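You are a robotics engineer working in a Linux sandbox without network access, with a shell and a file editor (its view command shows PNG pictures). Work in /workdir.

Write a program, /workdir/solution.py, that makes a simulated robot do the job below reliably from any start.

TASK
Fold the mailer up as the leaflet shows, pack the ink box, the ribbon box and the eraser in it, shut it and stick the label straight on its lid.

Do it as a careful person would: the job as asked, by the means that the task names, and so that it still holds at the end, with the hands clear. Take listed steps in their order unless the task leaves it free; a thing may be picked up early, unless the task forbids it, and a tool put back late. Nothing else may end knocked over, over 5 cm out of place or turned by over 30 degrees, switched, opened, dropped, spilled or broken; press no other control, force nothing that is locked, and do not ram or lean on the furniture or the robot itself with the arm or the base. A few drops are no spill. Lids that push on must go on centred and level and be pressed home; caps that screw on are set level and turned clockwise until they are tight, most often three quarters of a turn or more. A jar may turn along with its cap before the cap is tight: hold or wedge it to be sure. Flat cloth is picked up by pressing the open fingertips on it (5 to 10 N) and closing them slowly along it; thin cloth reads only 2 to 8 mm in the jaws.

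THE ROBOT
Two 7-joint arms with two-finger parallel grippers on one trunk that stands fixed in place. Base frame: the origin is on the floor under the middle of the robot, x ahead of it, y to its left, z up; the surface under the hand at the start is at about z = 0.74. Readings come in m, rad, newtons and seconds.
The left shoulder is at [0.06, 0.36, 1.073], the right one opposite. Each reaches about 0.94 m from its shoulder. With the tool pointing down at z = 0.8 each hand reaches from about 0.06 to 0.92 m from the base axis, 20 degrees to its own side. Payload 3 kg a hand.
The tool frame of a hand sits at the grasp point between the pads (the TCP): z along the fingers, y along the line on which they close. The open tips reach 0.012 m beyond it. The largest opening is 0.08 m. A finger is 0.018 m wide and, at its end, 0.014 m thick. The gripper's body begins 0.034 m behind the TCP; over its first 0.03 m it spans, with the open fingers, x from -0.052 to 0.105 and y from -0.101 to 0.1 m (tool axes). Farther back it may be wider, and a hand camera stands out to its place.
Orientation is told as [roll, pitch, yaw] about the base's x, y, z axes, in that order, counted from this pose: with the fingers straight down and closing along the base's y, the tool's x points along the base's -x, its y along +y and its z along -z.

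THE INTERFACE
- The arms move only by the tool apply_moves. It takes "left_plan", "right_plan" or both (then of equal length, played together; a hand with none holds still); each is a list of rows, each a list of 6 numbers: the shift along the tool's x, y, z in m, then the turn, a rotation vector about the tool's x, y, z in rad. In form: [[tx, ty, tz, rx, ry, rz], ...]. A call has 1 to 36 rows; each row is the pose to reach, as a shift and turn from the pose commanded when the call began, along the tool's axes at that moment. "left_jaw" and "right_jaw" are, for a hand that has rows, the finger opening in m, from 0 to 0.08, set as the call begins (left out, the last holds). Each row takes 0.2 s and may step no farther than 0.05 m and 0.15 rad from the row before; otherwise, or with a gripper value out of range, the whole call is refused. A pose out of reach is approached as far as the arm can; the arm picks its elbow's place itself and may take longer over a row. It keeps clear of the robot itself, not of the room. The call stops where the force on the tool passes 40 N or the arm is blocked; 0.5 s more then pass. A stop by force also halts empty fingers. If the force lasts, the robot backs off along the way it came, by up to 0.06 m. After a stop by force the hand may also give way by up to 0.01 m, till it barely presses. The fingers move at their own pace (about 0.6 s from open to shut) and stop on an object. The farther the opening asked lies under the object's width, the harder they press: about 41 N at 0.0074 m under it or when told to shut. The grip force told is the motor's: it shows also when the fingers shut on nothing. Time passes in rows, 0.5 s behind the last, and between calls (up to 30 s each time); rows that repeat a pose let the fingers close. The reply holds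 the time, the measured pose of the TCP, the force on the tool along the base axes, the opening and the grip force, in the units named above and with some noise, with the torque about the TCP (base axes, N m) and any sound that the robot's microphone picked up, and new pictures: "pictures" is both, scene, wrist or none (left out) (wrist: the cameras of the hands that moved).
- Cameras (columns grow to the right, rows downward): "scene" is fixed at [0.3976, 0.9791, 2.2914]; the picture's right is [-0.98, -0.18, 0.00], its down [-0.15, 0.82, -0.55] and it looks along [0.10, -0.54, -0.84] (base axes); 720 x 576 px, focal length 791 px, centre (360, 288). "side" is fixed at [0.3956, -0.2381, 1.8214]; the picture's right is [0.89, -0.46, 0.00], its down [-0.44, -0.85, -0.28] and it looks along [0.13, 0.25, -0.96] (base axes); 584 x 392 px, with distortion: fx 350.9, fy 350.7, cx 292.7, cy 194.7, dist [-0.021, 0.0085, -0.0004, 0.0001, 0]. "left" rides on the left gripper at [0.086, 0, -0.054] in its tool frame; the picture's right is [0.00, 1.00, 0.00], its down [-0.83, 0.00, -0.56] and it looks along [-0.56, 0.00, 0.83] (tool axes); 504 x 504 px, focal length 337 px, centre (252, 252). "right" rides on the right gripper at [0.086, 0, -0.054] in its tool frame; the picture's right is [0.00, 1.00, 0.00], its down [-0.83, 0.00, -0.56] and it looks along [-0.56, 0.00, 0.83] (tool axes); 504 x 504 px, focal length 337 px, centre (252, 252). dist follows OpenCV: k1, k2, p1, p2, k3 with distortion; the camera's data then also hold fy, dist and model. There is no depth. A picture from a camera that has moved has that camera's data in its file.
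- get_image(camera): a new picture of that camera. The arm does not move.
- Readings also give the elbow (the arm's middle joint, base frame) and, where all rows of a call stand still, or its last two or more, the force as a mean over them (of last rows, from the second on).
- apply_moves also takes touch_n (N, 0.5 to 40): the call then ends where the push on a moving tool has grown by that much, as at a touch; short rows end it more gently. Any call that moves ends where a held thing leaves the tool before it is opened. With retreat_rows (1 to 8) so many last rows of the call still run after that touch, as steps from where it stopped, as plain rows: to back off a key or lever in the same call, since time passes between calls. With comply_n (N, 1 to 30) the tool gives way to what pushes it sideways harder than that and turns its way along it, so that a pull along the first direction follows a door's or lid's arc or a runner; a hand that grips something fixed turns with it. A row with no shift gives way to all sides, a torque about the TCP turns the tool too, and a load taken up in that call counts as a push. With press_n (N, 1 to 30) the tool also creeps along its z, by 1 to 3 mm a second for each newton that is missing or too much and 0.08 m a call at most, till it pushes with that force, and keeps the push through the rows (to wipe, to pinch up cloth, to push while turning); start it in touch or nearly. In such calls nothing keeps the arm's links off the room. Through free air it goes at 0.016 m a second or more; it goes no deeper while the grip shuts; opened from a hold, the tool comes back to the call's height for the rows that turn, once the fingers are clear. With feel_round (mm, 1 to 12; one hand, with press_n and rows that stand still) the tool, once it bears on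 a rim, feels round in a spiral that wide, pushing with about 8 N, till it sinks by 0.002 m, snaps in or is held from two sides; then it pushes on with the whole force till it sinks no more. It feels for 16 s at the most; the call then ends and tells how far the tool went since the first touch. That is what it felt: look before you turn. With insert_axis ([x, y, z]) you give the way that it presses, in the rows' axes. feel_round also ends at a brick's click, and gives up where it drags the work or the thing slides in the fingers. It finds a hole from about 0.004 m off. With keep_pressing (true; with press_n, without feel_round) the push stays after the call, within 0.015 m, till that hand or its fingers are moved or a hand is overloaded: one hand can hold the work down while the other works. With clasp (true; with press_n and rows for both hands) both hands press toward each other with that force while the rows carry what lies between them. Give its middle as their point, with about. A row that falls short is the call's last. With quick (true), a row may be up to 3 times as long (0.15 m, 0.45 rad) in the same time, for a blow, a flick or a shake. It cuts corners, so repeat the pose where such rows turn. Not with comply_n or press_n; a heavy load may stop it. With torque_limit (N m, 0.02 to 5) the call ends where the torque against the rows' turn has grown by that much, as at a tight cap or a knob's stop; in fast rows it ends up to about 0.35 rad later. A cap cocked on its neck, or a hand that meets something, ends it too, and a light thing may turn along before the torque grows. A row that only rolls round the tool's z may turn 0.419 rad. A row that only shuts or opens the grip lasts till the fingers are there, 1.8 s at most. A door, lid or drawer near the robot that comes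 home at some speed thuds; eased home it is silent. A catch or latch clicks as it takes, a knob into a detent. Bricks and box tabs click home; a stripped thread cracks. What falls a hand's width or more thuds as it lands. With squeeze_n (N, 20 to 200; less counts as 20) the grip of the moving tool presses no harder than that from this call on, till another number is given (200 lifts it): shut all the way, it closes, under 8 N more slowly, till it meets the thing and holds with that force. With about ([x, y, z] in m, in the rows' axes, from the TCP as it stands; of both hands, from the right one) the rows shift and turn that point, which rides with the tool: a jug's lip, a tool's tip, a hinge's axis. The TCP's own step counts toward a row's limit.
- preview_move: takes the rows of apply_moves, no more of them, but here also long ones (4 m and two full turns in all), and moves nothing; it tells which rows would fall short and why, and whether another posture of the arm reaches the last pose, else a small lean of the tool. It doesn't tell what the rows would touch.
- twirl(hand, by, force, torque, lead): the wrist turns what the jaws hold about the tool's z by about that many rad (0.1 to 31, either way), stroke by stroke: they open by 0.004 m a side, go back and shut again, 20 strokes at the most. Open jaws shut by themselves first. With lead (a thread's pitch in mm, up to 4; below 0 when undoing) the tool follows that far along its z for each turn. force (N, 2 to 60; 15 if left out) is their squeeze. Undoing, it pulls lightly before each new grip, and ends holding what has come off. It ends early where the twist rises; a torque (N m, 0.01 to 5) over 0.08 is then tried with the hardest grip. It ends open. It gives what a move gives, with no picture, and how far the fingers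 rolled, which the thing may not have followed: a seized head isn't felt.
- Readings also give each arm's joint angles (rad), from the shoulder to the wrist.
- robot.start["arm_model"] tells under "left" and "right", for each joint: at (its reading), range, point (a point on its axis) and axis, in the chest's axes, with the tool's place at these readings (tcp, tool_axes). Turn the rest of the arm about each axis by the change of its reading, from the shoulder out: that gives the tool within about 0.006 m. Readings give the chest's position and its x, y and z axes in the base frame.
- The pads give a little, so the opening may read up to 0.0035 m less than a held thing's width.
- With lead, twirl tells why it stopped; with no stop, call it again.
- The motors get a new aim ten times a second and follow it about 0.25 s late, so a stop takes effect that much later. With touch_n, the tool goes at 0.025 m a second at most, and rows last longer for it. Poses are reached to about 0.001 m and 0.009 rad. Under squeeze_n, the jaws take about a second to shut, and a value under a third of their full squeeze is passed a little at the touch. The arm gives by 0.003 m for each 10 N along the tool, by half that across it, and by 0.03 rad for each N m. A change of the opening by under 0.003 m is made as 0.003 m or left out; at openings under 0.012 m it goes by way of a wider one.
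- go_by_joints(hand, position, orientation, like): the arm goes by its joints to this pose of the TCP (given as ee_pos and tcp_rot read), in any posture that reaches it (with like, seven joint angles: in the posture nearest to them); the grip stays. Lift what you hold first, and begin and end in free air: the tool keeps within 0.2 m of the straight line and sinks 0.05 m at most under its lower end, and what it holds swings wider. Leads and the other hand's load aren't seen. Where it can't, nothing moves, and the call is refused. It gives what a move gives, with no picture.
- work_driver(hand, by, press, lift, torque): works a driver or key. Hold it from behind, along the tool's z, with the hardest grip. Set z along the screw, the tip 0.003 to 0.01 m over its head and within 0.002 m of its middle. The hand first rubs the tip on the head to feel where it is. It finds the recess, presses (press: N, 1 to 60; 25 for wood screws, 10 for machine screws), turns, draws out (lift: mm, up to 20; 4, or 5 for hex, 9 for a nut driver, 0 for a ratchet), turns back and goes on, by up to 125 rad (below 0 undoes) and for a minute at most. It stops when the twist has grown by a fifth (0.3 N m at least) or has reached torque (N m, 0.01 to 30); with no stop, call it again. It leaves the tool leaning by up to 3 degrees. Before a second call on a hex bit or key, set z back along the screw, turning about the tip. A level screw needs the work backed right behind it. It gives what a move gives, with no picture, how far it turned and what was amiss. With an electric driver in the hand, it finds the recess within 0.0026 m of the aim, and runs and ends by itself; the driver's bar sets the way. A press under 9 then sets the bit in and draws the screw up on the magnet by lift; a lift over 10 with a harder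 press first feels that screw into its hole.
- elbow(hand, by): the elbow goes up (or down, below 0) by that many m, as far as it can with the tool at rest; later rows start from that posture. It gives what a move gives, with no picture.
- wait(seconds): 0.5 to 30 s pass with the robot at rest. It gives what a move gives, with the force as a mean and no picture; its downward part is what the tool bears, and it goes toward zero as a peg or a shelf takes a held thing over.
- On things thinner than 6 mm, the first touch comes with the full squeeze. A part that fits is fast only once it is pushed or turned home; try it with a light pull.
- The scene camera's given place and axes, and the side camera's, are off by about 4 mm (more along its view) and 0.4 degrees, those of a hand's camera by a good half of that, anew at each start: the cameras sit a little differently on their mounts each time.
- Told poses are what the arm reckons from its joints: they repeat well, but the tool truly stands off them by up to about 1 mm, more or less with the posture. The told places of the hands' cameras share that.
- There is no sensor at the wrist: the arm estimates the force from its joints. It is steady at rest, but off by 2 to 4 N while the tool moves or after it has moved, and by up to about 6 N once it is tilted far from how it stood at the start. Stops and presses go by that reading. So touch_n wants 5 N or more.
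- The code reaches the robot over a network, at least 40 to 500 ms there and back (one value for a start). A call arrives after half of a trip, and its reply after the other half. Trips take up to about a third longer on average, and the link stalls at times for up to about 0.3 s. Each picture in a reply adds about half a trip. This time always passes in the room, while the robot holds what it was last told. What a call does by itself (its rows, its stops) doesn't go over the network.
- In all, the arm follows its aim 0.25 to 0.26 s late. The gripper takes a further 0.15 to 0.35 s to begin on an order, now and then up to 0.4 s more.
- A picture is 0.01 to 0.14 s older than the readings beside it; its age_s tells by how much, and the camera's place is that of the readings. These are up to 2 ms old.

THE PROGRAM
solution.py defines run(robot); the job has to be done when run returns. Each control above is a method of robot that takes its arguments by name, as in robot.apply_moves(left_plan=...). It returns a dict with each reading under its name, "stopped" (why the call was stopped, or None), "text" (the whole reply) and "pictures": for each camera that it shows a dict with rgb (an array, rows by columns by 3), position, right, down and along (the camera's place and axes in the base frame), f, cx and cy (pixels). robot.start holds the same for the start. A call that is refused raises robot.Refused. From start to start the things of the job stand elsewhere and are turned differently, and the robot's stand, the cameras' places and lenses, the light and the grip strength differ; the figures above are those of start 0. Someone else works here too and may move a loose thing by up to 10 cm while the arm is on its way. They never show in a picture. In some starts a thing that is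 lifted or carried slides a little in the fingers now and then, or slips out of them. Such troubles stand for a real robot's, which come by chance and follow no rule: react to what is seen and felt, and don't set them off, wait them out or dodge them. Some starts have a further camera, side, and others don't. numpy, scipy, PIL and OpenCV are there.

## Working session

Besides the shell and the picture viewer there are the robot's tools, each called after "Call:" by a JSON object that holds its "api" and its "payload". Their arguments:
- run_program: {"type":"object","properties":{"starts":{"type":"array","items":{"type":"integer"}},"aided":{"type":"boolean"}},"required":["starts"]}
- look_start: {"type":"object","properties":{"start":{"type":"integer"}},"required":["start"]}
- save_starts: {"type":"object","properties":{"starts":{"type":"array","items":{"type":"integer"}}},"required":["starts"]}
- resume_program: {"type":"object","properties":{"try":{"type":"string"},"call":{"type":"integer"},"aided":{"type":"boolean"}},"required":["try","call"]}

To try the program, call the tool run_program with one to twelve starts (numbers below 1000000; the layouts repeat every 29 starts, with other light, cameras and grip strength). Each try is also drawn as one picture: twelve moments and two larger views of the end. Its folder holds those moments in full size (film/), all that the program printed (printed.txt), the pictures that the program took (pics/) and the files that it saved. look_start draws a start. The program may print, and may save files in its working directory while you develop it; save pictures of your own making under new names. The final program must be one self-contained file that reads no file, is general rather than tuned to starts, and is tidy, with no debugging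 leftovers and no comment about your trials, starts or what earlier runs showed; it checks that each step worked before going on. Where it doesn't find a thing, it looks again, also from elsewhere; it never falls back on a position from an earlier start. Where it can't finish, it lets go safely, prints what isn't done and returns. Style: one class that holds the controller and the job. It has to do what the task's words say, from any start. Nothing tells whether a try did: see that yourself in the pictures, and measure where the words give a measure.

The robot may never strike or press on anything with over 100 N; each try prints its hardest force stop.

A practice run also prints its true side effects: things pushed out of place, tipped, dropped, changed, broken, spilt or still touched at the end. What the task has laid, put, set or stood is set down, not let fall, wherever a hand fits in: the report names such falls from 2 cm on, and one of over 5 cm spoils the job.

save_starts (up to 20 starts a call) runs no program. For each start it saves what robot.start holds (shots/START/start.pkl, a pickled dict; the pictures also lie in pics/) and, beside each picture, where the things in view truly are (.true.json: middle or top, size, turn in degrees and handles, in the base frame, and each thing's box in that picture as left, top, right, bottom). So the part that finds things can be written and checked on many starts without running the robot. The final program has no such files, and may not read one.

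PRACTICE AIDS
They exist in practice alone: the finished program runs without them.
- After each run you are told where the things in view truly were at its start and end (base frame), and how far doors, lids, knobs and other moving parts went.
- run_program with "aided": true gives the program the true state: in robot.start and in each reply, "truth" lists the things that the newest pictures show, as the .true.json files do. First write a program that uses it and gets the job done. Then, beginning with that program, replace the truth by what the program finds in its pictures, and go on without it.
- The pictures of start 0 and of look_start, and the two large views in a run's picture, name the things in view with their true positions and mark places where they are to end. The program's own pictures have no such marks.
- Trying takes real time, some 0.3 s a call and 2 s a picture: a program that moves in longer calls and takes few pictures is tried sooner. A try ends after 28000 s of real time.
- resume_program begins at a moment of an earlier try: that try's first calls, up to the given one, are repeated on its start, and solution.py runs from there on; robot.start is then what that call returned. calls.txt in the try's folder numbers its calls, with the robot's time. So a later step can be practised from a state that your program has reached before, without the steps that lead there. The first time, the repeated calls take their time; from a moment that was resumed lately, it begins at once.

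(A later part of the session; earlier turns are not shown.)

Call:
{"api": "run_program", "payload": {"starts": [31,43,53,55,28,30,33,34,36,51,56,38], "aided": true}}

```text
start 31: the program ran to its end; ended at 1358 s after 625 calls; force stops 2, the hardest at 40 N; side effects: none; picture: runs/113_start31/film.png
truly, at the start (base frame, m): mailer middle [0.476, 0.051, 0.741], turned 28.0 degrees; ink box middle [0.423, 0.411, 0.749], turned -11.0 degrees; mailer inside top [0.474, 0.054, 0.743], turned 28.0 degrees; ribbon box middle [0.545, 0.335, 0.748], turned 27.0 degrees; eraser middle [0.308, -0.219, 0.748], turned -180.0 degrees; label middle [0.375, -0.295, 0.799], turned -88.0 degrees; mailer right lid wing middle [0.491, 0.239, 0.741], turned to 0.0 degrees (shut 90.0, open 0.0); mailer right back ear middle [0.537, 0.173, 0.741], turned to 0.0 degrees (shut 90.0, open 0.0); leaflet middle [0.792, 0.067, 0.873], turned -80.0 degrees; mailer right inner wall middle [0.638, 0.139, 0.741], turned to -0.0 degrees (shut 90.0, open 0.0); mailer right wall top middle [0.611, 0.124, 0.741], turned to -0.0 degrees (shut 90.0, open 0.0); mailer right outer wall middle [0.583, 0.109, 0.741], turned to -0.0 degrees (shut 90.0, open 0.0); mailer right front ear middle [0.612, 0.035, 0.741], turned to -0.0 degrees (shut 90.0, open 0.0); mailer lid middle [0.4, 0.19, 0.741], turned to -0.0 degrees (shut 90.0, open 0.0); mailer front wall middle [0.514, -0.019, 0.741], turned to 0.0 degrees (shut 90.0, open 0.0); mailer tuck flap middle [0.365, 0.256, 0.741], turned to -0.0 degrees (shut 90.0, open 0.0)
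truly, at the end (base frame, m): mailer middle [0.37, 0.094, 0.741], turned -85.0 degrees; ink box middle [0.369, 0.134, 0.752], turned 5.0 degrees; mailer inside top [0.374, 0.094, 0.743], turned -85.0 degrees; ribbon box middle [0.376, 0.05, 0.751], turned 5.0 degrees; eraser middle [0.372, 0.09, 0.751], turned -175.0 degrees; label middle [0.372, 0.076, 0.798], turned -85.0 degrees; label feeder middle [0.413, -0.294, 0.775], turned -88.0 degrees; mailer left wall top middle [0.363, 0.184, 0.799], turned to 88.2 degrees (shut 90.0, open 0.0); mailer left back ear middle [0.391, 0.186, 0.768], turned to 89.4 degrees (shut 90.0, open 0.0); mailer left outer wall middle [0.362, 0.187, 0.77], turned to 89.5 degrees (shut 90.0, open 0.0); mailer left inner wall middle [0.363, 0.18, 0.771], turned to 91.0 degrees (shut 90.0, open 0.0); mailer left lid wing middle [0.365, 0.171, 0.776], turned to 103.2 degrees (shut 90.0, open 0.0); mailer left front ear middle [0.333, 0.181, 0.769], turned to 89.4 degrees (shut 90.0, open 0.0)
truly, parts that move: mailer right lid wing turns from 90 (shut) to 0 (open) degrees: 0 at the start, -1.4 to 172 on the way, 92.6 at the end; mailer right back ear turns from 90 (shut) to 0 (open) degrees: 0 at the start, 0 to 145.6 on the way, 89.4 at the end; mailer right inner wall turns from 90 (shut) to 0 (open) degrees: -0 at the start, -0.1 to 154.5 on the way, 91.6 at the end; mailer right wall top turns from 90 (shut) to 0 (open) degrees: -0 at the start, -0.6 to 90.3 on the way, 87.7 at the end; mailer right outer wall turns from 90 (shut) to 0 (open) degrees: -0 at the start, -0 to 90.5 on the way, 89.5 at the end; mailer right front ear turns from 90 (shut) to 0 (open) degrees: -0 at the start, -38.1 to 148.1 on the way, 89.4 at the end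; mailer lid turns from 90 (shut) to 0 (open) degrees: -0 at the start, -58.7 to 91.5 on the way, 91.5 at the end; mailer front wall turns from 90 (shut) to 0 (open) degrees: 0 at the start, 0 to 152 on the way, 89.3 at the end
trouble: the ink box was not caught
done

start 43: the program ran to its end; ended at 1303 s after 596 calls; force stops 1, the hardest at 40 N; side effects: none; picture: runs/113_start43/film.png
truly, at the start (base frame, m): mailer middle [0.488, 0.113, 0.741], turned 155.0 degrees; ink box middle [0.525, 0.386, 0.749], turned -8.0 degrees; mailer inside top [0.486, 0.109, 0.743], turned 155.0 degrees; ribbon box middle [0.374, 0.342, 0.748], turned 57.0 degrees; eraser middle [0.431, -0.217, 0.748], turned 18.0 degrees; label middle [0.549, -0.191, 0.799], turned -124.0 degrees; label feeder middle [0.58, -0.212, 0.775], turned -124.0 degrees; mailer left lid wing middle [0.513, -0.074, 0.741], turned to 0.0 degrees (shut 90.0, open 0.0); mailer left back ear middle [0.556, -0.006, 0.741], turned to 0.0 degrees (shut 90.0, open 0.0); mailer tuck flap middle [0.389, -0.098, 0.741], turned to -0.0 degrees (shut 90.0, open 0.0); mailer lid middle [0.42, -0.03, 0.741], turned to -0.0 degrees (shut 90.0, open 0.0); mailer back wall middle [0.454, 0.04, 0.741], turned to -0.0 degrees (shut 90.0, open 0.0); mailer left outer wall middle [0.598, 0.061, 0.741], turned to -0.0 degrees (shut 90.0, open 0.0); mailer left wall top middle [0.627, 0.048, 0.741], turned to -0.0 degrees (shut 90.0, open 0.0); mailer left inner wall middle [0.655, 0.035, 0.741], turned to -0.0 degrees (shut 90.0, open 0.0); mailer right lid wing middle [0.327, 0.013, 0.741], turned to 0.0 degrees (shut 90.0, open 0.0)
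truly, at the end (base frame, m): mailer middle [0.46, 0.159, 0.741], turned -86.0 degrees; ink box middle [0.459, 0.2, 0.752], turned 2.0 degrees; mailer inside top [0.464, 0.159, 0.743], turned -86.0 degrees; ribbon box middle [0.465, 0.115, 0.751], turned 4.0 degrees; eraser middle [0.461, 0.157, 0.751], turned 4.0 degrees; label middle [0.462, 0.138, 0.798], turned -87.0 degrees; label feeder middle [0.58, -0.212, 0.775], turned -124.0 degrees; mailer left wall top middle [0.455, 0.249, 0.799], turned to 87.5 degrees (shut 90.0, open 0.0); mailer left outer wall middle [0.455, 0.253, 0.77], turned to 89.5 degrees (shut 90.0, open 0.0); mailer left back ear middle [0.483, 0.251, 0.768], turned to 89.4 degrees (shut 90.0, open 0.0); mailer left inner wall middle [0.455, 0.245, 0.771], turned to 91.8 degrees (shut 90.0, open 0.0); mailer left lid wing middle [0.457, 0.236, 0.776], turned to 103.2 degrees (shut 90.0, open 0.0); mailer left front ear middle [0.426, 0.247, 0.769], turned to 89.4 degrees (shut 90.0, open 0.0)
truly, parts that move: mailer left lid wing turns from 90 (shut) to 0 (open) degrees: 0 at the start, 0 to 172 on the way, 103.2 at the end; mailer left back ear turns from 90 (shut) to 0 (open) degrees: 0 at the start, -0.4 to 149 on the way, 89.4 at the end; mailer tuck flap turns from 90 (shut) to 0 (open) degrees: -0 at the start, -2.5 to 112.3 on the way, 88 at the end; mailer lid turns from 90 (shut) to 0 (open) degrees: -0 at the start, -57.7 to 91.5 on the way, 91.5 at the end; mailer back wall turns from 90 (shut) to 0 (open) degrees: -0 at the start, -0 to 91.3 on the way, 91.2 at the end; mailer left outer wall turns from 90 (shut) to 0 (open) degrees: -0 at the start, -0 to 90.5 on the way, 89.5 at the end; mailer left wall top turns from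 90 (shut) to 0 (open) degrees: -0 at the start, -0.4 to 89.7 on the way, 87.5 at the end; mailer left inner wall turns from 90 (shut) to 0 (open) degrees: -0 at the start, -0 to 154.5 on the way, 91.8 at the end
done

start 53: the program ran to its end; ended at 1350 s after 651 calls; force stops 3, the hardest at 40 N; side effects: none; picture: runs/113_start53/film.png
truly, at the start (base frame, m): mailer middle [0.348, -0.107, 0.741], turned -74.0 degrees; ink box middle [0.369, 0.189, 0.749], turned 75.0 degrees; mailer inside top [0.352, -0.106, 0.743], turned -74.0 degrees; ribbon box middle [0.52, 0.144, 0.748], turned 113.0 degrees; eraser middle [0.239, -0.312, 0.748], turned 71.0 degrees; label middle [0.518, -0.308, 0.799], turned -70.0 degrees; mailer left lid wing middle [0.472, 0.036, 0.741], turned to 0.0 degrees (shut 90.0, open 0.0); label feeder middle [0.553, -0.296, 0.775], turned -70.0 degrees; mailer right inner wall middle [0.4, -0.284, 0.741], turned to -0.0 degrees (shut 90.0, open 0.0); mailer right wall top middle [0.391, -0.254, 0.741], turned to -0.0 degrees (shut 90.0, open 0.0); mailer right back ear middle [0.455, -0.193, 0.741], turned to 0.0 degrees (shut 90.0, open 0.0); mailer right outer wall middle [0.383, -0.224, 0.741], turned to -0.0 degrees (shut 90.0, open 0.0); mailer tuck flap middle [0.572, -0.042, 0.741], turned to -0.0 degrees (shut 90.0, open 0.0); leaflet middle [0.782, 0.008, 0.873], turned -92.0 degrees; mailer left back ear middle [0.392, 0.023, 0.741], turned to 0.0 degrees (shut 90.0, open 0.0); mailer right lid wing middle [0.53, -0.161, 0.741], turned to 0.0 degrees (shut 90.0, open 0.0)
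truly, at the end (base frame, m): mailer middle [0.381, 0.041, 0.741], turned -86.0 degrees; ink box middle [0.384, 0.082, 0.752], turned -176.0 degrees; mailer inside top [0.385, 0.042, 0.743], turned -86.0 degrees; ribbon box middle [0.385, -0.001, 0.751], turned -176.0 degrees; eraser middle [0.384, 0.039, 0.751], turned 4.0 degrees; label middle [0.383, 0.021, 0.798], turned -86.0 degrees; label feeder middle [0.553, -0.296, 0.775], turned -70.0 degrees; mailer left wall top middle [0.375, 0.131, 0.799], turned to 88.0 degrees (shut 90.0, open 0.0); mailer left back ear middle [0.403, 0.133, 0.768], turned to 89.4 degrees (shut 90.0, open 0.0); mailer left outer wall middle [0.375, 0.135, 0.77], turned to 89.5 degrees (shut 90.0, open 0.0); mailer left inner wall middle [0.375, 0.128, 0.771], turned to 91.3 degrees (shut 90.0, open 0.0); mailer left lid wing middle [0.377, 0.119, 0.776], turned to 103.3 degrees (shut 90.0, open 0.0); mailer right wall top middle [0.387, -0.049, 0.799], turned to 87.2 degrees (shut 90.0, open 0.0); mailer left front ear middle [0.346, 0.129, 0.769], turned to 89.4 degrees (shut 90.0, open 0.0); mailer right outer wall middle [0.387, -0.052, 0.77], turned to 89.5 degrees (shut 90.0, open 0.0); mailer right back ear middle [0.415, -0.047, 0.768], turned to 89.4 degrees (shut 90.0, open 0.0)
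truly, parts that move: mailer left lid wing turns from 90 (shut) to 0 (open) degrees: 0 at the start, 0 to 172 on the way, 103.3 at the end; mailer right inner wall turns from 90 (shut) to 0 (open) degrees: -0 at the start, -0.1 to 154.6 on the way, 92.1 at the end; mailer right wall top turns from 90 (shut) to 0 (open) degrees: -0 at the start, -1.5 to 90.4 on the way, 87.2 at the end; mailer right back ear turns from 90 (shut) to 0 (open) degrees: 0 at the start, -0.9 to 146.1 on the way, 89.4 at the end; mailer right outer wall turns from 90 (shut) to 0 (open) degrees: -0 at the start, -0.1 to 90.4 on the way, 89.5 at the end; mailer tuck flap turns from 90 (shut) to 0 (open) degrees: -0 at the start, -2.5 to 112.6 on the way, 88 at the end; mailer left back ear turns from 90 (shut) to 0 (open) degrees: 0 at the start, -0.9 to 145.9 on the way, 89.4 at the end; mailer right lid wing turns from 90 (shut) to 0 (open) degrees: 0 at the start, -0.1 to 169.9 on the way, 88.9 at the end
trouble: stopped in row 5 (right hand): the force on the tool passed its limit at 40 N (the readings are from after the stop); the commanded pose is now the measured one
done

start 55: the program ran to its end; ended at 1007 s after 490 calls; force stops 0; side effects: none; picture: runs/113_start55/film.png
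truly, at the start (base frame, m): mailer middle [0.333, 0.085, 0.741], turned -101.0 degrees; ink box middle [0.45, 0.395, 0.749], turned 92.0 degrees; mailer inside top [0.337, 0.085, 0.743], turned -101.0 degrees; ribbon box middle [0.617, 0.31, 0.748], turned -163.0 degrees; eraser middle [0.339, -0.237, 0.748], turned 115.0 degrees; label middle [0.522, -0.169, 0.799], turned -93.0 degrees; label feeder middle [0.559, -0.172, 0.775], turned -93.0 degrees; mailer tuck flap middle [0.562, 0.039, 0.741], turned to -0.0 degrees (shut 90.0, open 0.0); mailer right lid wing middle [0.468, -0.047, 0.741], turned to 0.0 degrees (shut 90.0, open 0.0); mailer left inner wall middle [0.37, 0.267, 0.741], turned to -0.0 degrees (shut 90.0, open 0.0); mailer lid middle [0.488, 0.054, 0.741], turned to -0.0 degrees (shut 90.0, open 0.0); mailer left wall top middle [0.364, 0.236, 0.741], turned to -0.0 degrees (shut 90.0, open 0.0); mailer left back ear middle [0.432, 0.18, 0.741], turned to 0.0 degrees (shut 90.0, open 0.0); mailer left outer wall middle [0.357, 0.205, 0.741], turned to -0.0 degrees (shut 90.0, open 0.0); mailer left lid wing middle [0.509, 0.154, 0.741], turned to 0.0 degrees (shut 90.0, open 0.0); mailer right back ear middle [0.388, -0.04, 0.741], turned to 0.0 degrees (shut 90.0, open 0.0)
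truly, at the end (base frame, m): mailer middle [0.426, 0.202, 0.741], turned -95.0 degrees; ink box middle [0.431, 0.237, 0.752], turned 177.0 degrees; mailer inside top [0.43, 0.202, 0.743], turned -95.0 degrees; ribbon box middle [0.435, 0.181, 0.751], turned 0.0 degrees; eraser middle [0.405, -0.048, 0.748], turned 67.0 degrees; label middle [0.522, -0.169, 0.799], turned -93.0 degrees; mailer tuck flap middle [0.536, 0.193, 0.909], turned to -1.3 degrees (shut 90.0, open 0.0); mailer lid middle [0.501, 0.196, 0.843], turned to -27.1 degrees (shut 90.0, open 0.0); mailer right lid wing middle [0.493, 0.093, 0.843], turned to -0.1 degrees (shut 90.0, open 0.0); mailer left lid wing middle [0.51, 0.298, 0.843], turned to -0.7 degrees (shut 90.0, open 0.0); mailer right wall top middle [0.419, 0.112, 0.799], turned to 87.5 degrees (shut 90.0, open 0.0); mailer left wall top middle [0.434, 0.292, 0.799], turned to 88.5 degrees (shut 90.0, open 0.0); mailer front wall middle [0.375, 0.206, 0.77], turned to 89.9 degrees (shut 90.0, open 0.0); mailer back wall middle [0.478, 0.198, 0.77], turned to 89.6 degrees (shut 90.0, open 0.0); mailer right inner wall middle [0.419, 0.116, 0.771], turned to 91.7 degrees (shut 90.0, open 0.0); mailer left inner wall middle [0.434, 0.288, 0.771], turned to 90.7 degrees (shut 90.0, open 0.0)
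truly, parts that move: mailer tuck flap turns from 90 (shut) to 0 (open) degrees: -0 at the start, -2.6 to 8.5 on the way, -1.3 at the end; mailer right lid wing turns from 90 (shut) to 0 (open) degrees: 0 at the start, -0.1 to 0 on the way, -0.1 at the end; mailer left inner wall turns from 90 (shut) to 0 (open) degrees: -0 at the start, -0 to 154.5 on the way, 90.7 at the end; mailer lid turns from 90 (shut) to 0 (open) degrees: -0 at the start, -57.7 to 34.3 on the way, -27.1 at the end; mailer left wall top turns from 90 (shut) to 0 (open) degrees: -0 at the start, -0.5 to 90.2 on the way, 88.5 at the end; mailer left back ear turns from 90 (shut) to 0 (open) degrees: 0 at the start, -1.4 to 149.1 on the way, 89.4 at the end; mailer left outer wall turns from 90 (shut) to 0 (open) degrees: -0 at the start, -0 to 90.4 on the way, 89.5 at the end; mailer left lid wing turns from 90 (shut) to 0 (open) degrees: 0 at the start, -0.7 to 0 on the way, -0.7 at the end
trouble: a pose is out of reach
trouble: a pose is out of reach
trouble: the ribbon box was not caught
trouble: the ribbon box was not caught
trouble: the ribbon box was not caught
trouble: the ribbon box was not caught
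trouble: the eraser has slipped out
trouble: the eraser has slipped out
trouble: a pose is out of reach
trouble: a pose is out of reach
not done: pack items, shut lid, stick label

start 28: the program ran to its end; ended at 1098 s after 540 calls; force stops 0; side effects: none; picture: runs/113_start28/film.png
truly, at the start (base frame, m): mailer middle [0.46, 0.002, 0.741], turned -123.0 degrees; ink box middle [0.401, 0.281, 0.749], turned -74.0 degrees; mailer inside top [0.463, 0.0, 0.743], turned -123.0 degrees; ribbon box middle [0.541, 0.272, 0.748], turned 31.0 degrees; eraser middle [0.403, -0.277, 0.748], turned 147.0 degrees; label middle [0.573, -0.256, 0.799], turned -122.0 degrees; mailer right lid wing middle [0.536, -0.171, 0.741], turned to 0.0 degrees (shut 90.0, open 0.0); mailer right back ear middle [0.464, -0.135, 0.741], turned to 0.0 degrees (shut 90.0, open 0.0); label feeder middle [0.605, -0.276, 0.775], turned -122.0 degrees; mailer lid middle [0.592, -0.085, 0.741], turned to -0.0 degrees (shut 90.0, open 0.0); mailer back wall middle [0.527, -0.042, 0.741], turned to -0.0 degrees (shut 90.0, open 0.0); mailer tuck flap middle [0.655, -0.126, 0.741], turned to -0.0 degrees (shut 90.0, open 0.0); mailer right outer wall middle [0.393, -0.1, 0.741], turned to -0.0 degrees (shut 90.0, open 0.0); mailer left inner wall middle [0.561, 0.157, 0.741], turned to -0.0 degrees (shut 90.0, open 0.0); mailer right wall top middle [0.375, -0.126, 0.741], turned to -0.0 degrees (shut 90.0, open 0.0); mailer right inner wall middle [0.358, -0.152, 0.741], turned to -0.0 degrees (shut 90.0, open 0.0)
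truly, at the end (base frame, m): mailer middle [0.483, 0.095, 0.741], turned -86.0 degrees; ink box middle [0.485, 0.136, 0.752], turned 4.0 degrees; eraser middle [0.487, 0.093, 0.751], turned -176.0 degrees; label middle [0.486, 0.074, 0.798], turned -86.0 degrees; label feeder middle [0.605, -0.275, 0.775], turned -122.0 degrees; mailer left wall top middle [0.477, 0.185, 0.799], turned to 87.6 degrees (shut 90.0, open 0.0); mailer left outer wall middle [0.477, 0.188, 0.77], turned to 89.5 degrees (shut 90.0, open 0.0); mailer left back ear middle [0.506, 0.186, 0.768], turned to 89.4 degrees (shut 90.0, open 0.0); mailer left inner wall middle [0.477, 0.181, 0.771], turned to 91.7 degrees (shut 90.0, open 0.0); mailer left front ear middle [0.448, 0.183, 0.769], turned to 89.4 degrees (shut 90.0, open 0.0); mailer left lid wing middle [0.479, 0.172, 0.776], turned to 103.3 degrees (shut 90.0, open 0.0)
truly, parts that move: mailer right lid wing turns from 90 (shut) to 0 (open) degrees: 0 at the start, 0 to 172 on the way, 91.4 at the end; mailer right back ear turns from 90 (shut) to 0 (open) degrees: 0 at the start, -1.5 to 148.6 on the way, 89.4 at the end; mailer lid turns from 90 (shut) to 0 (open) degrees: -0 at the start, -57.7 to 91.5 on the way, 91.5 at the end; mailer back wall turns from 90 (shut) to 0 (open) degrees: -0 at the start, -0 to 91.3 on the way, 91.2 at the end; mailer tuck flap turns from 90 (shut) to 0 (open) degrees: -0 at the start, -2.6 to 113.1 on the way, 88 at the end; mailer right outer wall turns from 90 (shut) to 0 (open) degrees: -0 at the start, -0 to 90.5 on the way, 89.5 at the end; mailer left inner wall turns from 90 (shut) to 0 (open) degrees: -0 at the start, -0 to 154.5 on the way, 91.7 at the end; mailer right wall top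 turns from 90 (shut) to 0 (open) degrees: -0 at the start, -0.6 to 89.8 on the way, 86.9 at the end
done

start 30: the program ran to its end; ended at 1132 s after 540 calls; force stops 0; side effects: none; picture: runs/113_start30/film.png
truly, at the start (base frame, m): mailer middle [0.391, -0.034, 0.741], turned -96.0 degrees; ink box middle [0.596, 0.282, 0.749], turned -81.0 degrees; mailer inside top [0.395, -0.034, 0.743], turned -96.0 degrees; ribbon box middle [0.394, 0.29, 0.748], turned 144.0 degrees; eraser middle [0.387, -0.313, 0.748], turned 104.0 degrees; label middle [0.531, -0.258, 0.799], turned -121.0 degrees; label feeder middle [0.563, -0.277, 0.775], turned -121.0 degrees; mailer right lid wing middle [0.538, -0.153, 0.741], turned to 0.0 degrees (shut 90.0, open 0.0); mailer right back ear middle [0.457, -0.154, 0.741], turned to 0.0 degrees (shut 90.0, open 0.0); mailer lid middle [0.549, -0.051, 0.741], turned to -0.0 degrees (shut 90.0, open 0.0); mailer tuck flap middle [0.623, -0.058, 0.741], turned to -0.0 degrees (shut 90.0, open 0.0); mailer right wall top middle [0.375, -0.187, 0.741], turned to -0.0 degrees (shut 90.0, open 0.0); mailer right inner wall middle [0.372, -0.218, 0.741], turned to -0.0 degrees (shut 90.0, open 0.0); mailer right outer wall middle [0.378, -0.155, 0.741], turned to -0.0 degrees (shut 90.0, open 0.0); mailer back wall middle [0.471, -0.042, 0.741], turned to -0.0 degrees (shut 90.0, open 0.0); mailer left lid wing middle [0.56, 0.052, 0.741], turned to 0.0 degrees (shut 90.0, open 0.0)
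truly, at the end (base frame, m): mailer middle [0.384, 0.081, 0.741], turned -86.0 degrees; ink box middle [0.383, 0.122, 0.752], turned 5.0 degrees; mailer inside top [0.388, 0.081, 0.743], turned -86.0 degrees; ribbon box middle [0.386, 0.039, 0.751], turned -176.0 degrees; eraser middle [0.384, 0.078, 0.751], turned 4.0 degrees; label middle [0.385, 0.061, 0.798], turned -85.0 degrees; label feeder middle [0.563, -0.277, 0.775], turned -121.0 degrees; mailer left wall top middle [0.377, 0.171, 0.799], turned to 89.2 degrees (shut 90.0, open 0.0); mailer left back ear middle [0.405, 0.173, 0.768], turned to 89.4 degrees (shut 90.0, open 0.0); mailer left outer wall middle [0.377, 0.174, 0.77], turned to 89.5 degrees (shut 90.0, open 0.0); mailer left inner wall middle [0.377, 0.167, 0.771], turned to 90.1 degrees (shut 90.0, open 0.0); mailer left lid wing middle [0.379, 0.158, 0.776], turned to 103.2 degrees (shut 90.0, open 0.0); mailer left front ear middle [0.348, 0.169, 0.769], turned to 89.4 degrees (shut 90.0, open 0.0)
truly, parts that move: mailer right lid wing turns from 90 (shut) to 0 (open) degrees: 0 at the start, -0.2 to 172 on the way, 91 at the end; mailer right back ear turns from 90 (shut) to 0 (open) degrees: 0 at the start, -0.8 to 147.3 on the way, 89.4 at the end; mailer lid turns from 90 (shut) to 0 (open) degrees: -0 at the start, -58.4 to 91.5 on the way, 91.5 at the end; mailer tuck flap turns from 90 (shut) to 0 (open) degrees: -0 at the start, -2.7 to 113 on the way, 88 at the end; mailer right wall top turns from 90 (shut) to 0 (open) degrees: -0 at the start, -0.6 to 89.9 on the way, 87 at the end; mailer right inner wall turns from 90 (shut) to 0 (open) degrees: -0 at the start, -0.1 to 154.5 on the way, 92.3 at the end; mailer right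 outer wall turns from 90 (shut) to 0 (open) degrees: -0 at the start, -0 to 90.5 on the way, 89.5 at the end; mailer back wall turns from 90 (shut) to 0 (open) degrees: -0 at the start, -0 to 91.3 on the way, 91.2 at the end
done

start 33: the program ran to its end; ended at 317 s after 165 calls; force stops 0; side effects: none; picture: runs/113_start33/film.png
truly, at the start (base frame, m): mailer middle [0.413, -0.049, 0.741], turned 19.0 degrees; ink box middle [0.361, 0.313, 0.749], turned -81.0 degrees; mailer inside top [0.412, -0.045, 0.743], turned 19.0 degrees; ribbon box middle [0.539, 0.192, 0.748], turned 159.0 degrees; eraser middle [0.341, -0.247, 0.748], turned -28.0 degrees; label middle [0.38, -0.369, 0.799], turned -82.0 degrees; mailer right lid wing middle [0.458, 0.135, 0.741], turned to 0.0 degrees (shut 90.0, open 0.0); mailer right back ear middle [0.494, 0.062, 0.741], turned to 0.0 degrees (shut 90.0, open 0.0); mailer tuck flap middle [0.337, 0.171, 0.741], turned to -0.0 degrees (shut 90.0, open 0.0); mailer lid middle [0.361, 0.101, 0.741], turned to -0.0 degrees (shut 90.0, open 0.0); mailer right inner wall middle [0.588, 0.012, 0.741], turned to -0.0 degrees (shut 90.0, open 0.0); mailer right wall top middle [0.559, 0.002, 0.741], turned to -0.0 degrees (shut 90.0, open 0.0); mailer back wall middle [0.387, 0.027, 0.741], turned to -0.0 degrees (shut 90.0, open 0.0); mailer right outer wall middle [0.529, -0.009, 0.741], turned to -0.0 degrees (shut 90.0, open 0.0); label feeder middle [0.417, -0.364, 0.775], turned -82.0 degrees; leaflet middle [0.835, -0.095, 0.873], turned -70.0 degrees
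truly, at the end (base frame, m): mailer middle [0.372, -0.001, 0.742], turned -90.0 degrees; ink box middle [0.43, 0.328, 0.749], turned -81.0 degrees; mailer inside top [0.376, -0.001, 0.743], turned -90.0 degrees; ribbon box middle [0.571, 0.229, 0.748], turned 159.0 degrees; eraser middle [0.57, -0.25, 0.748], turned -28.0 degrees; label middle [0.38, -0.369, 0.799], turned -82.0 degrees; mailer front wall middle [0.31, -0.002, 0.767], turned to 66.4 degrees (shut 90.0, open 0.0); mailer right front ear middle [0.311, -0.114, 0.766], turned to 0.0 degrees (shut 90.0, open 0.0); mailer right outer wall middle [0.373, -0.123, 0.742], turned to 0.0 degrees (shut 90.0, open 0.0); mailer left front ear middle [0.31, 0.111, 0.766], turned to 0.1 degrees (shut 90.0, open 0.0); mailer right wall top middle [0.373, -0.155, 0.742], turned to 0.1 degrees (shut 90.0, open 0.0); mailer right inner wall middle [0.373, -0.186, 0.742], turned to -0.0 degrees (shut 90.0, open 0.0); mailer back wall middle [0.453, -0.001, 0.742], turned to 0.0 degrees (shut 90.0, open 0.0); mailer right back ear middle [0.452, -0.113, 0.742], turned to 0.1 degrees (shut 90.0, open 0.0); mailer left outer wall middle [0.372, 0.121, 0.742], turned to 0.1 degrees (shut 90.0, open 0.0); mailer left wall top middle [0.372, 0.152, 0.742], turned to 0.1 degrees (shut 90.0, open 0.0)
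truly, parts that move: mailer right lid wing turns from 90 (shut) to 0 (open) degrees: 0 at the start, 0 to 0 on the way, 0 at the end; mailer right back ear turns from 90 (shut) to 0 (open) degrees: 0 at the start, 0 to 0.3 on the way, 0.1 at the end; mailer tuck flap turns from 90 (shut) to 0 (open) degrees: -0 at the start, -0 to -0 on the way, 0 at the end; mailer lid turns from 90 (shut) to 0 (open) degrees: -0 at the start, -0 to -0 on the way, -0 at the end; mailer right inner wall turns from 90 (shut) to 0 (open) degrees: -0 at the start, -0 to -0 on the way, -0 at the end; mailer right wall top turns from 90 (shut) to 0 (open) degrees: -0 at the start, -0 to 0.1 on the way, 0.1 at the end; mailer back wall turns from 90 (shut) to 0 (open) degrees: -0 at the start, -0 to 0.3 on the way, 0 at the end; mailer right outer wall turns from 90 (shut) to 0 (open) degrees: -0 at the start, -0 to -0 on the way, 0 at the end
trouble: a pose is out of reach
trouble: a pose is out of reach
trouble: a pose is out of reach
trouble: a pose is out of reach
not done: raise walls, turn ears in, roll sides, pack items, shut lid, stick label

start 34: the program ran to its end; ended at 516 s after 246 calls; force stops 0; side effects: none; picture: runs/113_start34/film.png
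truly, at the start (base frame, m): mailer middle [0.343, 0.099, 0.741], turned -89.0 degrees; ink box middle [0.6, 0.305, 0.749], turned 147.0 degrees; mailer inside top [0.347, 0.099, 0.743], turned -89.0 degrees; ribbon box middle [0.447, 0.388, 0.748], turned -24.0 degrees; eraser middle [0.38, -0.286, 0.748], turned -8.0 degrees; label middle [0.559, -0.169, 0.799], turned -73.0 degrees; label feeder middle [0.595, -0.158, 0.775], turned -73.0 degrees; leaflet middle [0.782, 0.029, 0.873], turned -88.0 degrees; mailer left lid wing middle [0.501, 0.204, 0.741], turned to 0.0 degrees (shut 90.0, open 0.0); mailer left back ear middle [0.42, 0.213, 0.741], turned to 0.0 degrees (shut 90.0, open 0.0); mailer left inner wall middle [0.341, 0.284, 0.741], turned to -0.0 degrees (shut 90.0, open 0.0); mailer left wall top middle [0.341, 0.253, 0.741], turned to -0.0 degrees (shut 90.0, open 0.0); mailer right lid wing middle [0.503, -0.001, 0.741], turned to 0.0 degrees (shut 90.0, open 0.0); mailer left outer wall middle [0.342, 0.221, 0.741], turned to -0.0 degrees (shut 90.0, open 0.0); mailer tuck flap middle [0.576, 0.102, 0.741], turned to -0.0 degrees (shut 90.0, open 0.0); mailer lid middle [0.501, 0.101, 0.741], turned to -0.0 degrees (shut 90.0, open 0.0)
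truly, at the end (base frame, m): mailer middle [0.413, 0.142, 0.742], turned -101.0 degrees; ink box middle [0.63, 0.331, 0.749], turned 147.0 degrees; mailer inside top [0.417, 0.142, 0.743], turned -101.0 degrees; ribbon box middle [0.479, 0.44, 0.748], turned -25.0 degrees; eraser middle [0.38, -0.286, 0.748], turned -8.0 degrees; label middle [0.559, -0.169, 0.799], turned -73.0 degrees; mailer right lid wing middle [0.48, 0.025, 0.841], turned to 0.0 degrees (shut 90.0, open 0.0); mailer left lid wing middle [0.518, 0.227, 0.841], turned to 0.0 degrees (shut 90.0, open 0.0); mailer tuck flap middle [0.513, 0.123, 0.915], turned to 1.3 degrees (shut 90.0, open 0.0); mailer lid middle [0.499, 0.126, 0.841], turned to 16.3 degrees (shut 90.0, open 0.0); mailer right back ear middle [0.455, 0.02, 0.765], turned to -0.7 degrees (shut 90.0, open 0.0); mailer left back ear middle [0.497, 0.241, 0.765], turned to -0.7 degrees (shut 90.0, open 0.0); mailer left front ear middle [0.367, 0.266, 0.762], turned to 0.0 degrees (shut 90.0, open 0.0); mailer left wall top middle [0.442, 0.294, 0.742], turned to -0.0 degrees (shut 90.0, open 0.0); mailer left outer wall middle [0.436, 0.262, 0.742], turned to 0.1 degrees (shut 90.0, open 0.0); mailer right wall top middle [0.384, -0.009, 0.742], turned to -0.4 degrees (shut 90.0, open 0.0)
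truly, parts that move: mailer left lid wing turns from 90 (shut) to 0 (open) degrees: 0 at the start, 0 to 0 on the way, 0 at the end; mailer left back ear turns from 90 (shut) to 0 (open) degrees: 0 at the start, -0.8 to 0.2 on the way, -0.7 at the end; mailer left inner wall turns from 90 (shut) to 0 (open) degrees: -0 at the start, -0 to -0 on the way, -0 at the end; mailer left wall top turns from 90 (shut) to 0 (open) degrees: -0 at the start, -0 to -0 on the way, -0 at the end; mailer right lid wing turns from 90 (shut) to 0 (open) degrees: 0 at the start, 0 to 0 on the way, 0 at the end; mailer left outer wall turns from 90 (shut) to 0 (open) degrees: -0 at the start, -0 to 0.3 on the way, 0.1 at the end; mailer tuck flap turns from 90 (shut) to 0 (open) degrees: -0 at the start, -0 to 9 on the way, 1.3 at the end; mailer lid turns from 90 (shut) to 0 (open) degrees: -0 at the start, -0 to 35.6 on the way, 16.3 at the end
trouble: the step did not work
not done: raise walls, turn ears in, roll sides, pack items, shut lid, stick label

start 36: the program ran to its end; ended at 1289 s after 595 calls; force stops 0; side effects: none; picture: runs/113_start36/film.png
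truly, at the start (base frame, m): mailer middle [0.363, 0.064, 0.741], turned -100.0 degrees; ink box middle [0.329, 0.321, 0.749], turned 30.0 degrees; mailer inside top [0.366, 0.064, 0.743], turned -100.0 degrees; ribbon box middle [0.566, 0.289, 0.748], turned -138.0 degrees; eraser middle [0.325, -0.27, 0.748], turned 105.0 degrees; label middle [0.449, -0.319, 0.799], turned -118.0 degrees; label feeder middle [0.482, -0.337, 0.775], turned -118.0 degrees; leaflet middle [0.835, -0.105, 0.873], turned -77.0 degrees; mailer left back ear middle [0.46, 0.161, 0.741], turned to 0.0 degrees (shut 90.0, open 0.0); mailer left inner wall middle [0.395, 0.246, 0.741], turned to -0.0 degrees (shut 90.0, open 0.0); mailer left lid wing middle [0.537, 0.138, 0.741], turned to 0.0 degrees (shut 90.0, open 0.0); mailer left wall top middle [0.389, 0.216, 0.741], turned to -0.0 degrees (shut 90.0, open 0.0); mailer left outer wall middle [0.384, 0.185, 0.741], turned to -0.0 degrees (shut 90.0, open 0.0); mailer back wall middle [0.441, 0.05, 0.741], turned to -0.0 degrees (shut 90.0, open 0.0); mailer left front ear middle [0.305, 0.189, 0.741], turned to -0.0 degrees (shut 90.0, open 0.0); mailer lid middle [0.519, 0.037, 0.741], turned to -0.0 degrees (shut 90.0, open 0.0)
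truly, at the end (base frame, m): mailer middle [0.381, 0.038, 0.741], turned -87.0 degrees; ink box middle [0.372, 0.081, 0.752], turned -3.0 degrees; mailer inside top [0.385, 0.038, 0.743], turned -87.0 degrees; ribbon box middle [0.39, -0.002, 0.751], turned -163.0 degrees; eraser middle [0.366, 0.039, 0.751], turned -1.0 degrees; label middle [0.386, 0.018, 0.806], turned -88.0 degrees; label feeder middle [0.482, -0.337, 0.775], turned -118.0 degrees; mailer left wall top middle [0.376, 0.128, 0.799], turned to 87.0 degrees (shut 90.0, open 0.0); mailer left back ear middle [0.405, 0.129, 0.769], turned to 89.4 degrees (shut 90.0, open 0.0); mailer left outer wall middle [0.376, 0.131, 0.77], turned to 89.5 degrees (shut 90.0, open 0.0); mailer left lid wing middle [0.376, 0.115, 0.785], turned to 103.2 degrees (shut 90.0, open 0.0); mailer left inner wall middle [0.376, 0.124, 0.771], turned to 92.3 degrees (shut 90.0, open 0.0); mailer right wall top middle [0.385, -0.052, 0.799], turned to 87.1 degrees (shut 90.0, open 0.0); mailer left front ear middle [0.347, 0.127, 0.769], turned to 89.4 degrees (shut 90.0, open 0.0); mailer right back ear middle [0.414, -0.051, 0.769], turned to 89.4 degrees (shut 90.0, open 0.0); mailer right outer wall middle [0.385, -0.055, 0.77], turned to 89.5 degrees (shut 90.0, open 0.0)
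truly, parts that move: mailer left back ear turns from 90 (shut) to 0 (open) degrees: 0 at the start, -0.3 to 148.2 on the way, 89.4 at the end; mailer left inner wall turns from 90 (shut) to 0 (open) degrees: -0 at the start, -0 to 154.6 on the way, 92.3 at the end; mailer left lid wing turns from 90 (shut) to 0 (open) degrees: 0 at the start, 0 to 172 on the way, 103.2 at the end; mailer left wall top turns from 90 (shut) to 0 (open) degrees: -0 at the start, -1.6 to 90.1 on the way, 87 at the end; mailer left outer wall turns from 90 (shut) to 0 (open) degrees: -0 at the start, -0.1 to 90.5 on the way, 89.5 at the end; mailer back wall turns from 90 (shut) to 0 (open) degrees: -0 at the start, -0 to 91.3 on the way, 89.5 at the end; mailer left front ear turns from 90 (shut) to 0 (open) degrees: -0 at the start, -34.9 to 146.1 on the way, 89.4 at the end; mailer lid turns from 90 (shut) to 0 (open) degrees: -0 at the start, -58.3 to 84.1 on the way, 83.4 at the end
trouble: the ink box has slipped out
done

start 51: the program ran to its end; ended at 1275 s after 633 calls; force stops 2, the hardest at 40 N; side effects: none; picture: runs/113_start51/film.png
truly, at the start (base frame, m): mailer middle [0.475, -0.057, 0.741], turned -82.0 degrees; ink box middle [0.33, 0.28, 0.749], turned 89.0 degrees; mailer inside top [0.479, -0.057, 0.743], turned -82.0 degrees; ribbon box middle [0.523, 0.218, 0.748], turned -14.0 degrees; eraser middle [0.287, -0.267, 0.748], turned -151.0 degrees; label middle [0.377, -0.411, 0.799], turned -88.0 degrees; mailer right inner wall middle [0.5, -0.24, 0.741], turned to -0.0 degrees (shut 90.0, open 0.0); label feeder middle [0.415, -0.41, 0.775], turned -88.0 degrees; mailer right wall top middle [0.496, -0.21, 0.741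], turned to -0.0 degrees (shut 90.0, open 0.0); mailer right outer wall middle [0.492, -0.178, 0.741], turned to -0.0 degrees (shut 90.0, open 0.0); mailer right front ear middle [0.413, -0.179, 0.741], turned to -0.0 degrees (shut 90.0, open 0.0); mailer right back ear middle [0.568, -0.158, 0.741], turned to 0.0 degrees (shut 90.0, open 0.0); mailer right lid wing middle [0.647, -0.137, 0.741], turned to 0.0 degrees (shut 90.0, open 0.0); mailer left inner wall middle [0.45, 0.126, 0.741], turned to -0.0 degrees (shut 90.0, open 0.0); mailer left wall top middle [0.455, 0.095, 0.741], turned to -0.0 degrees (shut 90.0, open 0.0); mailer left back ear middle [0.538, 0.065, 0.741], turned to 0.0 degrees (shut 90.0, open 0.0)
truly, at the end (base frame, m): mailer middle [0.453, 0.036, 0.741], turned -82.0 degrees; ink box middle [0.449, 0.077, 0.752], turned -172.0 degrees; mailer inside top [0.457, 0.037, 0.743], turned -82.0 degrees; ribbon box middle [0.454, -0.006, 0.751], turned 6.0 degrees; eraser middle [0.454, 0.036, 0.751], turned -173.0 degrees; label middle [0.456, 0.017, 0.798], turned -83.0 degrees; label feeder middle [0.415, -0.41, 0.775], turned -88.0 degrees; mailer left wall top middle [0.442, 0.126, 0.799], turned to 87.1 degrees (shut 90.0, open 0.0); mailer left back ear middle [0.47, 0.13, 0.768], turned to 89.4 degrees (shut 90.0, open 0.0); mailer left outer wall middle [0.441, 0.129, 0.77], turned to 89.5 degrees (shut 90.0, open 0.0); mailer left inner wall middle [0.442, 0.122, 0.771], turned to 92.1 degrees (shut 90.0, open 0.0); mailer left lid wing middle [0.444, 0.113, 0.776], turned to 103.2 degrees (shut 90.0, open 0.0); mailer left front ear middle [0.412, 0.122, 0.769], turned to 89.4 degrees (shut 90.0, open 0.0); mailer right wall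 top middle [0.465, -0.053, 0.799], turned to 86.8 degrees (shut 90.0, open 0.0); mailer right outer wall middle [0.466, -0.056, 0.77], turned to 89.5 degrees (shut 90.0, open 0.0); mailer right front ear middle [0.436, -0.057, 0.769], turned to 89.4 degrees (shut 90.0, open 0.0)
truly, parts that move: mailer right inner wall turns from 90 (shut) to 0 (open) degrees: -0 at the start, -0.1 to 154.6 on the way, 92.5 at the end; mailer right wall top turns from 90 (shut) to 0 (open) degrees: -0 at the start, -1.5 to 90.7 on the way, 86.8 at the end; mailer right outer wall turns from 90 (shut) to 0 (open) degrees: -0 at the start, -0.8 to 90.5 on the way, 89.5 at the end; mailer right front ear turns from 90 (shut) to 0 (open) degrees: -0 at the start, -33.5 to 144.9 on the way, 89.4 at the end; mailer right back ear turns from 90 (shut) to 0 (open) degrees: 0 at the start, -0.3 to 144.2 on the way, 89.4 at the end; mailer right lid wing turns from 90 (shut) to 0 (open) degrees: 0 at the start, -0.1 to 172 on the way, 94.4 at the end; mailer left inner wall turns from 90 (shut) to 0 (open) degrees: -0 at the start, -0 to 154.6 on the way, 92.1 at the end; mailer left wall top turns from 90 (shut) to 0 (open) degrees: -0 at the start, -1.6 to 89.6 on the way, 87.1 at the end
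trouble: stopped in row 8 (right hand): the force on the tool passed its limit at 40 N (the readings are from after the stop); the commanded pose is now the measured one
done

start 56: the program ran to its end; ended at 1448 s after 580 calls; force stops 1, the hardest at 40 N; side effects: none; picture: runs/113_start56/film.png
truly, at the start (base frame, m): mailer middle [0.411, 0.074, 0.741], turned -140.0 degrees; ink box middle [0.429, 0.342, 0.749], turned 23.0 degrees; mailer inside top [0.414, 0.071, 0.743], turned -140.0 degrees; ribbon box middle [0.596, 0.353, 0.748], turned -35.0 degrees; eraser middle [0.301, -0.212, 0.748], turned 48.0 degrees; label middle [0.487, -0.239, 0.799], turned -107.0 degrees; mailer tuck flap middle [0.562, -0.104, 0.741], turned to -0.0 degrees (shut 90.0, open 0.0); mailer lid middle [0.514, -0.047, 0.741], turned to -0.0 degrees (shut 90.0, open 0.0); mailer right lid wing middle [0.436, -0.114, 0.741], turned to 0.0 degrees (shut 90.0, open 0.0); label feeder middle [0.523, -0.25, 0.775], turned -107.0 degrees; mailer back wall middle [0.463, 0.013, 0.741], turned to -0.0 degrees (shut 90.0, open 0.0); mailer right back ear middle [0.376, -0.059, 0.741], turned to 0.0 degrees (shut 90.0, open 0.0); mailer left lid wing middle [0.592, 0.02, 0.741], turned to 0.0 degrees (shut 90.0, open 0.0); mailer left front ear middle [0.445, 0.206, 0.741], turned to -0.0 degrees (shut 90.0, open 0.0); mailer left wall top middle [0.528, 0.174, 0.741], turned to -0.0 degrees (shut 90.0, open 0.0); mailer left outer wall middle [0.504, 0.153, 0.741], turned to -0.0 degrees (shut 90.0, open 0.0)
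truly, at the end (base frame, m): mailer middle [0.393, 0.123, 0.741], turned -84.0 degrees; ink box middle [0.391, 0.164, 0.752], turned 6.0 degrees; mailer inside top [0.397, 0.124, 0.743], turned -84.0 degrees; ribbon box middle [0.398, 0.082, 0.751], turned 6.0 degrees; eraser middle [0.394, 0.12, 0.751], turned 7.0 degrees; label middle [0.397, 0.103, 0.798], turned -84.0 degrees; label feeder middle [0.523, -0.25, 0.775], turned -107.0 degrees; mailer left wall top middle [0.383, 0.213, 0.799], turned to 88.3 degrees (shut 90.0, open 0.0); mailer left back ear middle [0.411, 0.216, 0.768], turned to 89.4 degrees (shut 90.0, open 0.0); mailer left outer wall middle [0.383, 0.216, 0.77], turned to 89.5 degrees (shut 90.0, open 0.0); mailer left inner wall middle [0.384, 0.209, 0.771], turned to 91.0 degrees (shut 90.0, open 0.0); mailer left lid wing middle [0.386, 0.2, 0.776], turned to 103.2 degrees (shut 90.0, open 0.0); mailer left front ear middle [0.354, 0.21, 0.769], turned to 89.4 degrees (shut 90.0, open 0.0)
truly, parts that move: mailer tuck flap turns from 90 (shut) to 0 (open) degrees: -0 at the start, -2.7 to 112.9 on the way, 88 at the end; mailer lid turns from 90 (shut) to 0 (open) degrees: -0 at the start, -57.8 to 91.5 on the way, 91.5 at the end; mailer right lid wing turns from 90 (shut) to 0 (open) degrees: 0 at the start, -0.4 to 172 on the way, 93.2 at the end; mailer back wall turns from 90 (shut) to 0 (open) degrees: -0 at the start, -0 to 91.3 on the way, 91.2 at the end; mailer right back ear turns from 90 (shut) to 0 (open) degrees: 0 at the start, -1.2 to 146.9 on the way, 89.4 at the end; mailer left lid wing turns from 90 (shut) to 0 (open) degrees: 0 at the start, 0 to 172 on the way, 103.2 at the end; mailer left front ear turns from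 90 (shut) to 0 (open) degrees: -0 at the start, -39.5 to 148.1 on the way, 89.4 at the end; mailer left wall top turns from 90 (shut) to 0 (open) degrees: -0 at the start, -1.5 to 91.7 on the way, 88.3 at the end
done

start 38: the program ran to its end; ended at 1170 s after 552 calls; force stops 0; side effects: none; picture: runs/113_start38/film.png
truly, at the start (base frame, m): mailer middle [0.421, 0.105, 0.741], turned -119.0 degrees; ink box middle [0.37, 0.336, 0.749], turned -69.0 degrees; mailer inside top [0.424, 0.103, 0.743], turned -119.0 degrees; ribbon box middle [0.674, 0.222, 0.748], turned 102.0 degrees; eraser middle [0.395, -0.314, 0.748], turned -136.0 degrees; label middle [0.545, -0.303, 0.799], turned -92.0 degrees; mailer left inner wall middle [0.511, 0.266, 0.741], turned to -0.0 degrees (shut 90.0, open 0.0); mailer left wall top middle [0.496, 0.239, 0.741], turned to -0.0 degrees (shut 90.0, open 0.0); mailer left outer wall middle [0.48, 0.212, 0.741], turned to -0.0 degrees (shut 90.0, open 0.0); mailer right lid wing middle [0.509, -0.062, 0.741], turned to 0.0 degrees (shut 90.0, open 0.0); mailer left back ear middle [0.544, 0.165, 0.741], turned to 0.0 degrees (shut 90.0, open 0.0); mailer left front ear middle [0.407, 0.242, 0.741], turned to -0.0 degrees (shut 90.0, open 0.0); label feeder middle [0.583, -0.304, 0.775], turned -92.0 degrees; mailer tuck flap middle [0.624, -0.009, 0.741], turned to -0.0 degrees (shut 90.0, open 0.0); mailer lid middle [0.559, 0.028, 0.741], turned to -0.0 degrees (shut 90.0, open 0.0); mailer right back ear middle [0.434, -0.031, 0.741], turned to 0.0 degrees (shut 90.0, open 0.0)
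truly, at the end (base frame, m): mailer middle [0.479, 0.061, 0.741], turned -86.0 degrees; ink box middle [0.48, 0.102, 0.752], turned 5.0 degrees; mailer inside top [0.483, 0.061, 0.743], turned -86.0 degrees; ribbon box middle [0.484, 0.02, 0.751], turned -176.0 degrees; eraser middle [0.483, 0.058, 0.751], turned -176.0 degrees; label middle [0.481, 0.041, 0.798], turned -86.0 degrees; label feeder middle [0.583, -0.304, 0.775], turned -92.0 degrees; mailer left wall top middle [0.473, 0.151, 0.799], turned to 87.5 degrees (shut 90.0, open 0.0); mailer left outer wall middle [0.472, 0.154, 0.77], turned to 89.5 degrees (shut 90.0, open 0.0); mailer left back ear middle [0.501, 0.153, 0.768], turned to 89.4 degrees (shut 90.0, open 0.0); mailer left inner wall middle [0.473, 0.147, 0.771], turned to 91.7 degrees (shut 90.0, open 0.0); mailer left front ear middle [0.443, 0.149, 0.769], turned to 89.4 degrees (shut 90.0, open 0.0); mailer left lid wing middle [0.475, 0.138, 0.776], turned to 103.2 degrees (shut 90.0, open 0.0); mailer right wall top middle [0.485, -0.029, 0.799], turned to 87.1 degrees (shut 90.0, open 0.0); mailer right outer wall middle [0.485, -0.032, 0.77], turned to 89.5 degrees (shut 90.0, open 0.0)
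truly, parts that move: mailer left inner wall turns from 90 (shut) to 0 (open) degrees: -0 at the start, -0 to 154.5 on the way, 91.7 at the end; mailer left wall top turns from 90 (shut) to 0 (open) degrees: -0 at the start, -0.5 to 89.8 on the way, 87.5 at the end; mailer left outer wall turns from 90 (shut) to 0 (open) degrees: -0 at the start, -0 to 90.4 on the way, 89.5 at the end; mailer right lid wing turns from 90 (shut) to 0 (open) degrees: 0 at the start, -0.7 to 169.9 on the way, 89.9 at the end; mailer left back ear turns from 90 (shut) to 0 (open) degrees: 0 at the start, -1.4 to 146.4 on the way, 89.4 at the end; mailer left front ear turns from 90 (shut) to 0 (open) degrees: -0 at the start, -43.4 to 145.4 on the way, 89.4 at the end; mailer tuck flap turns from 90 (shut) to 0 (open) degrees: -0 at the start, -2.5 to 112.8 on the way, 88 at the end; mailer lid turns from 90 (shut) to 0 (open) degrees: -0 at the start, -57.8 to 91.5 on the way, 91.5 at the end
done
```

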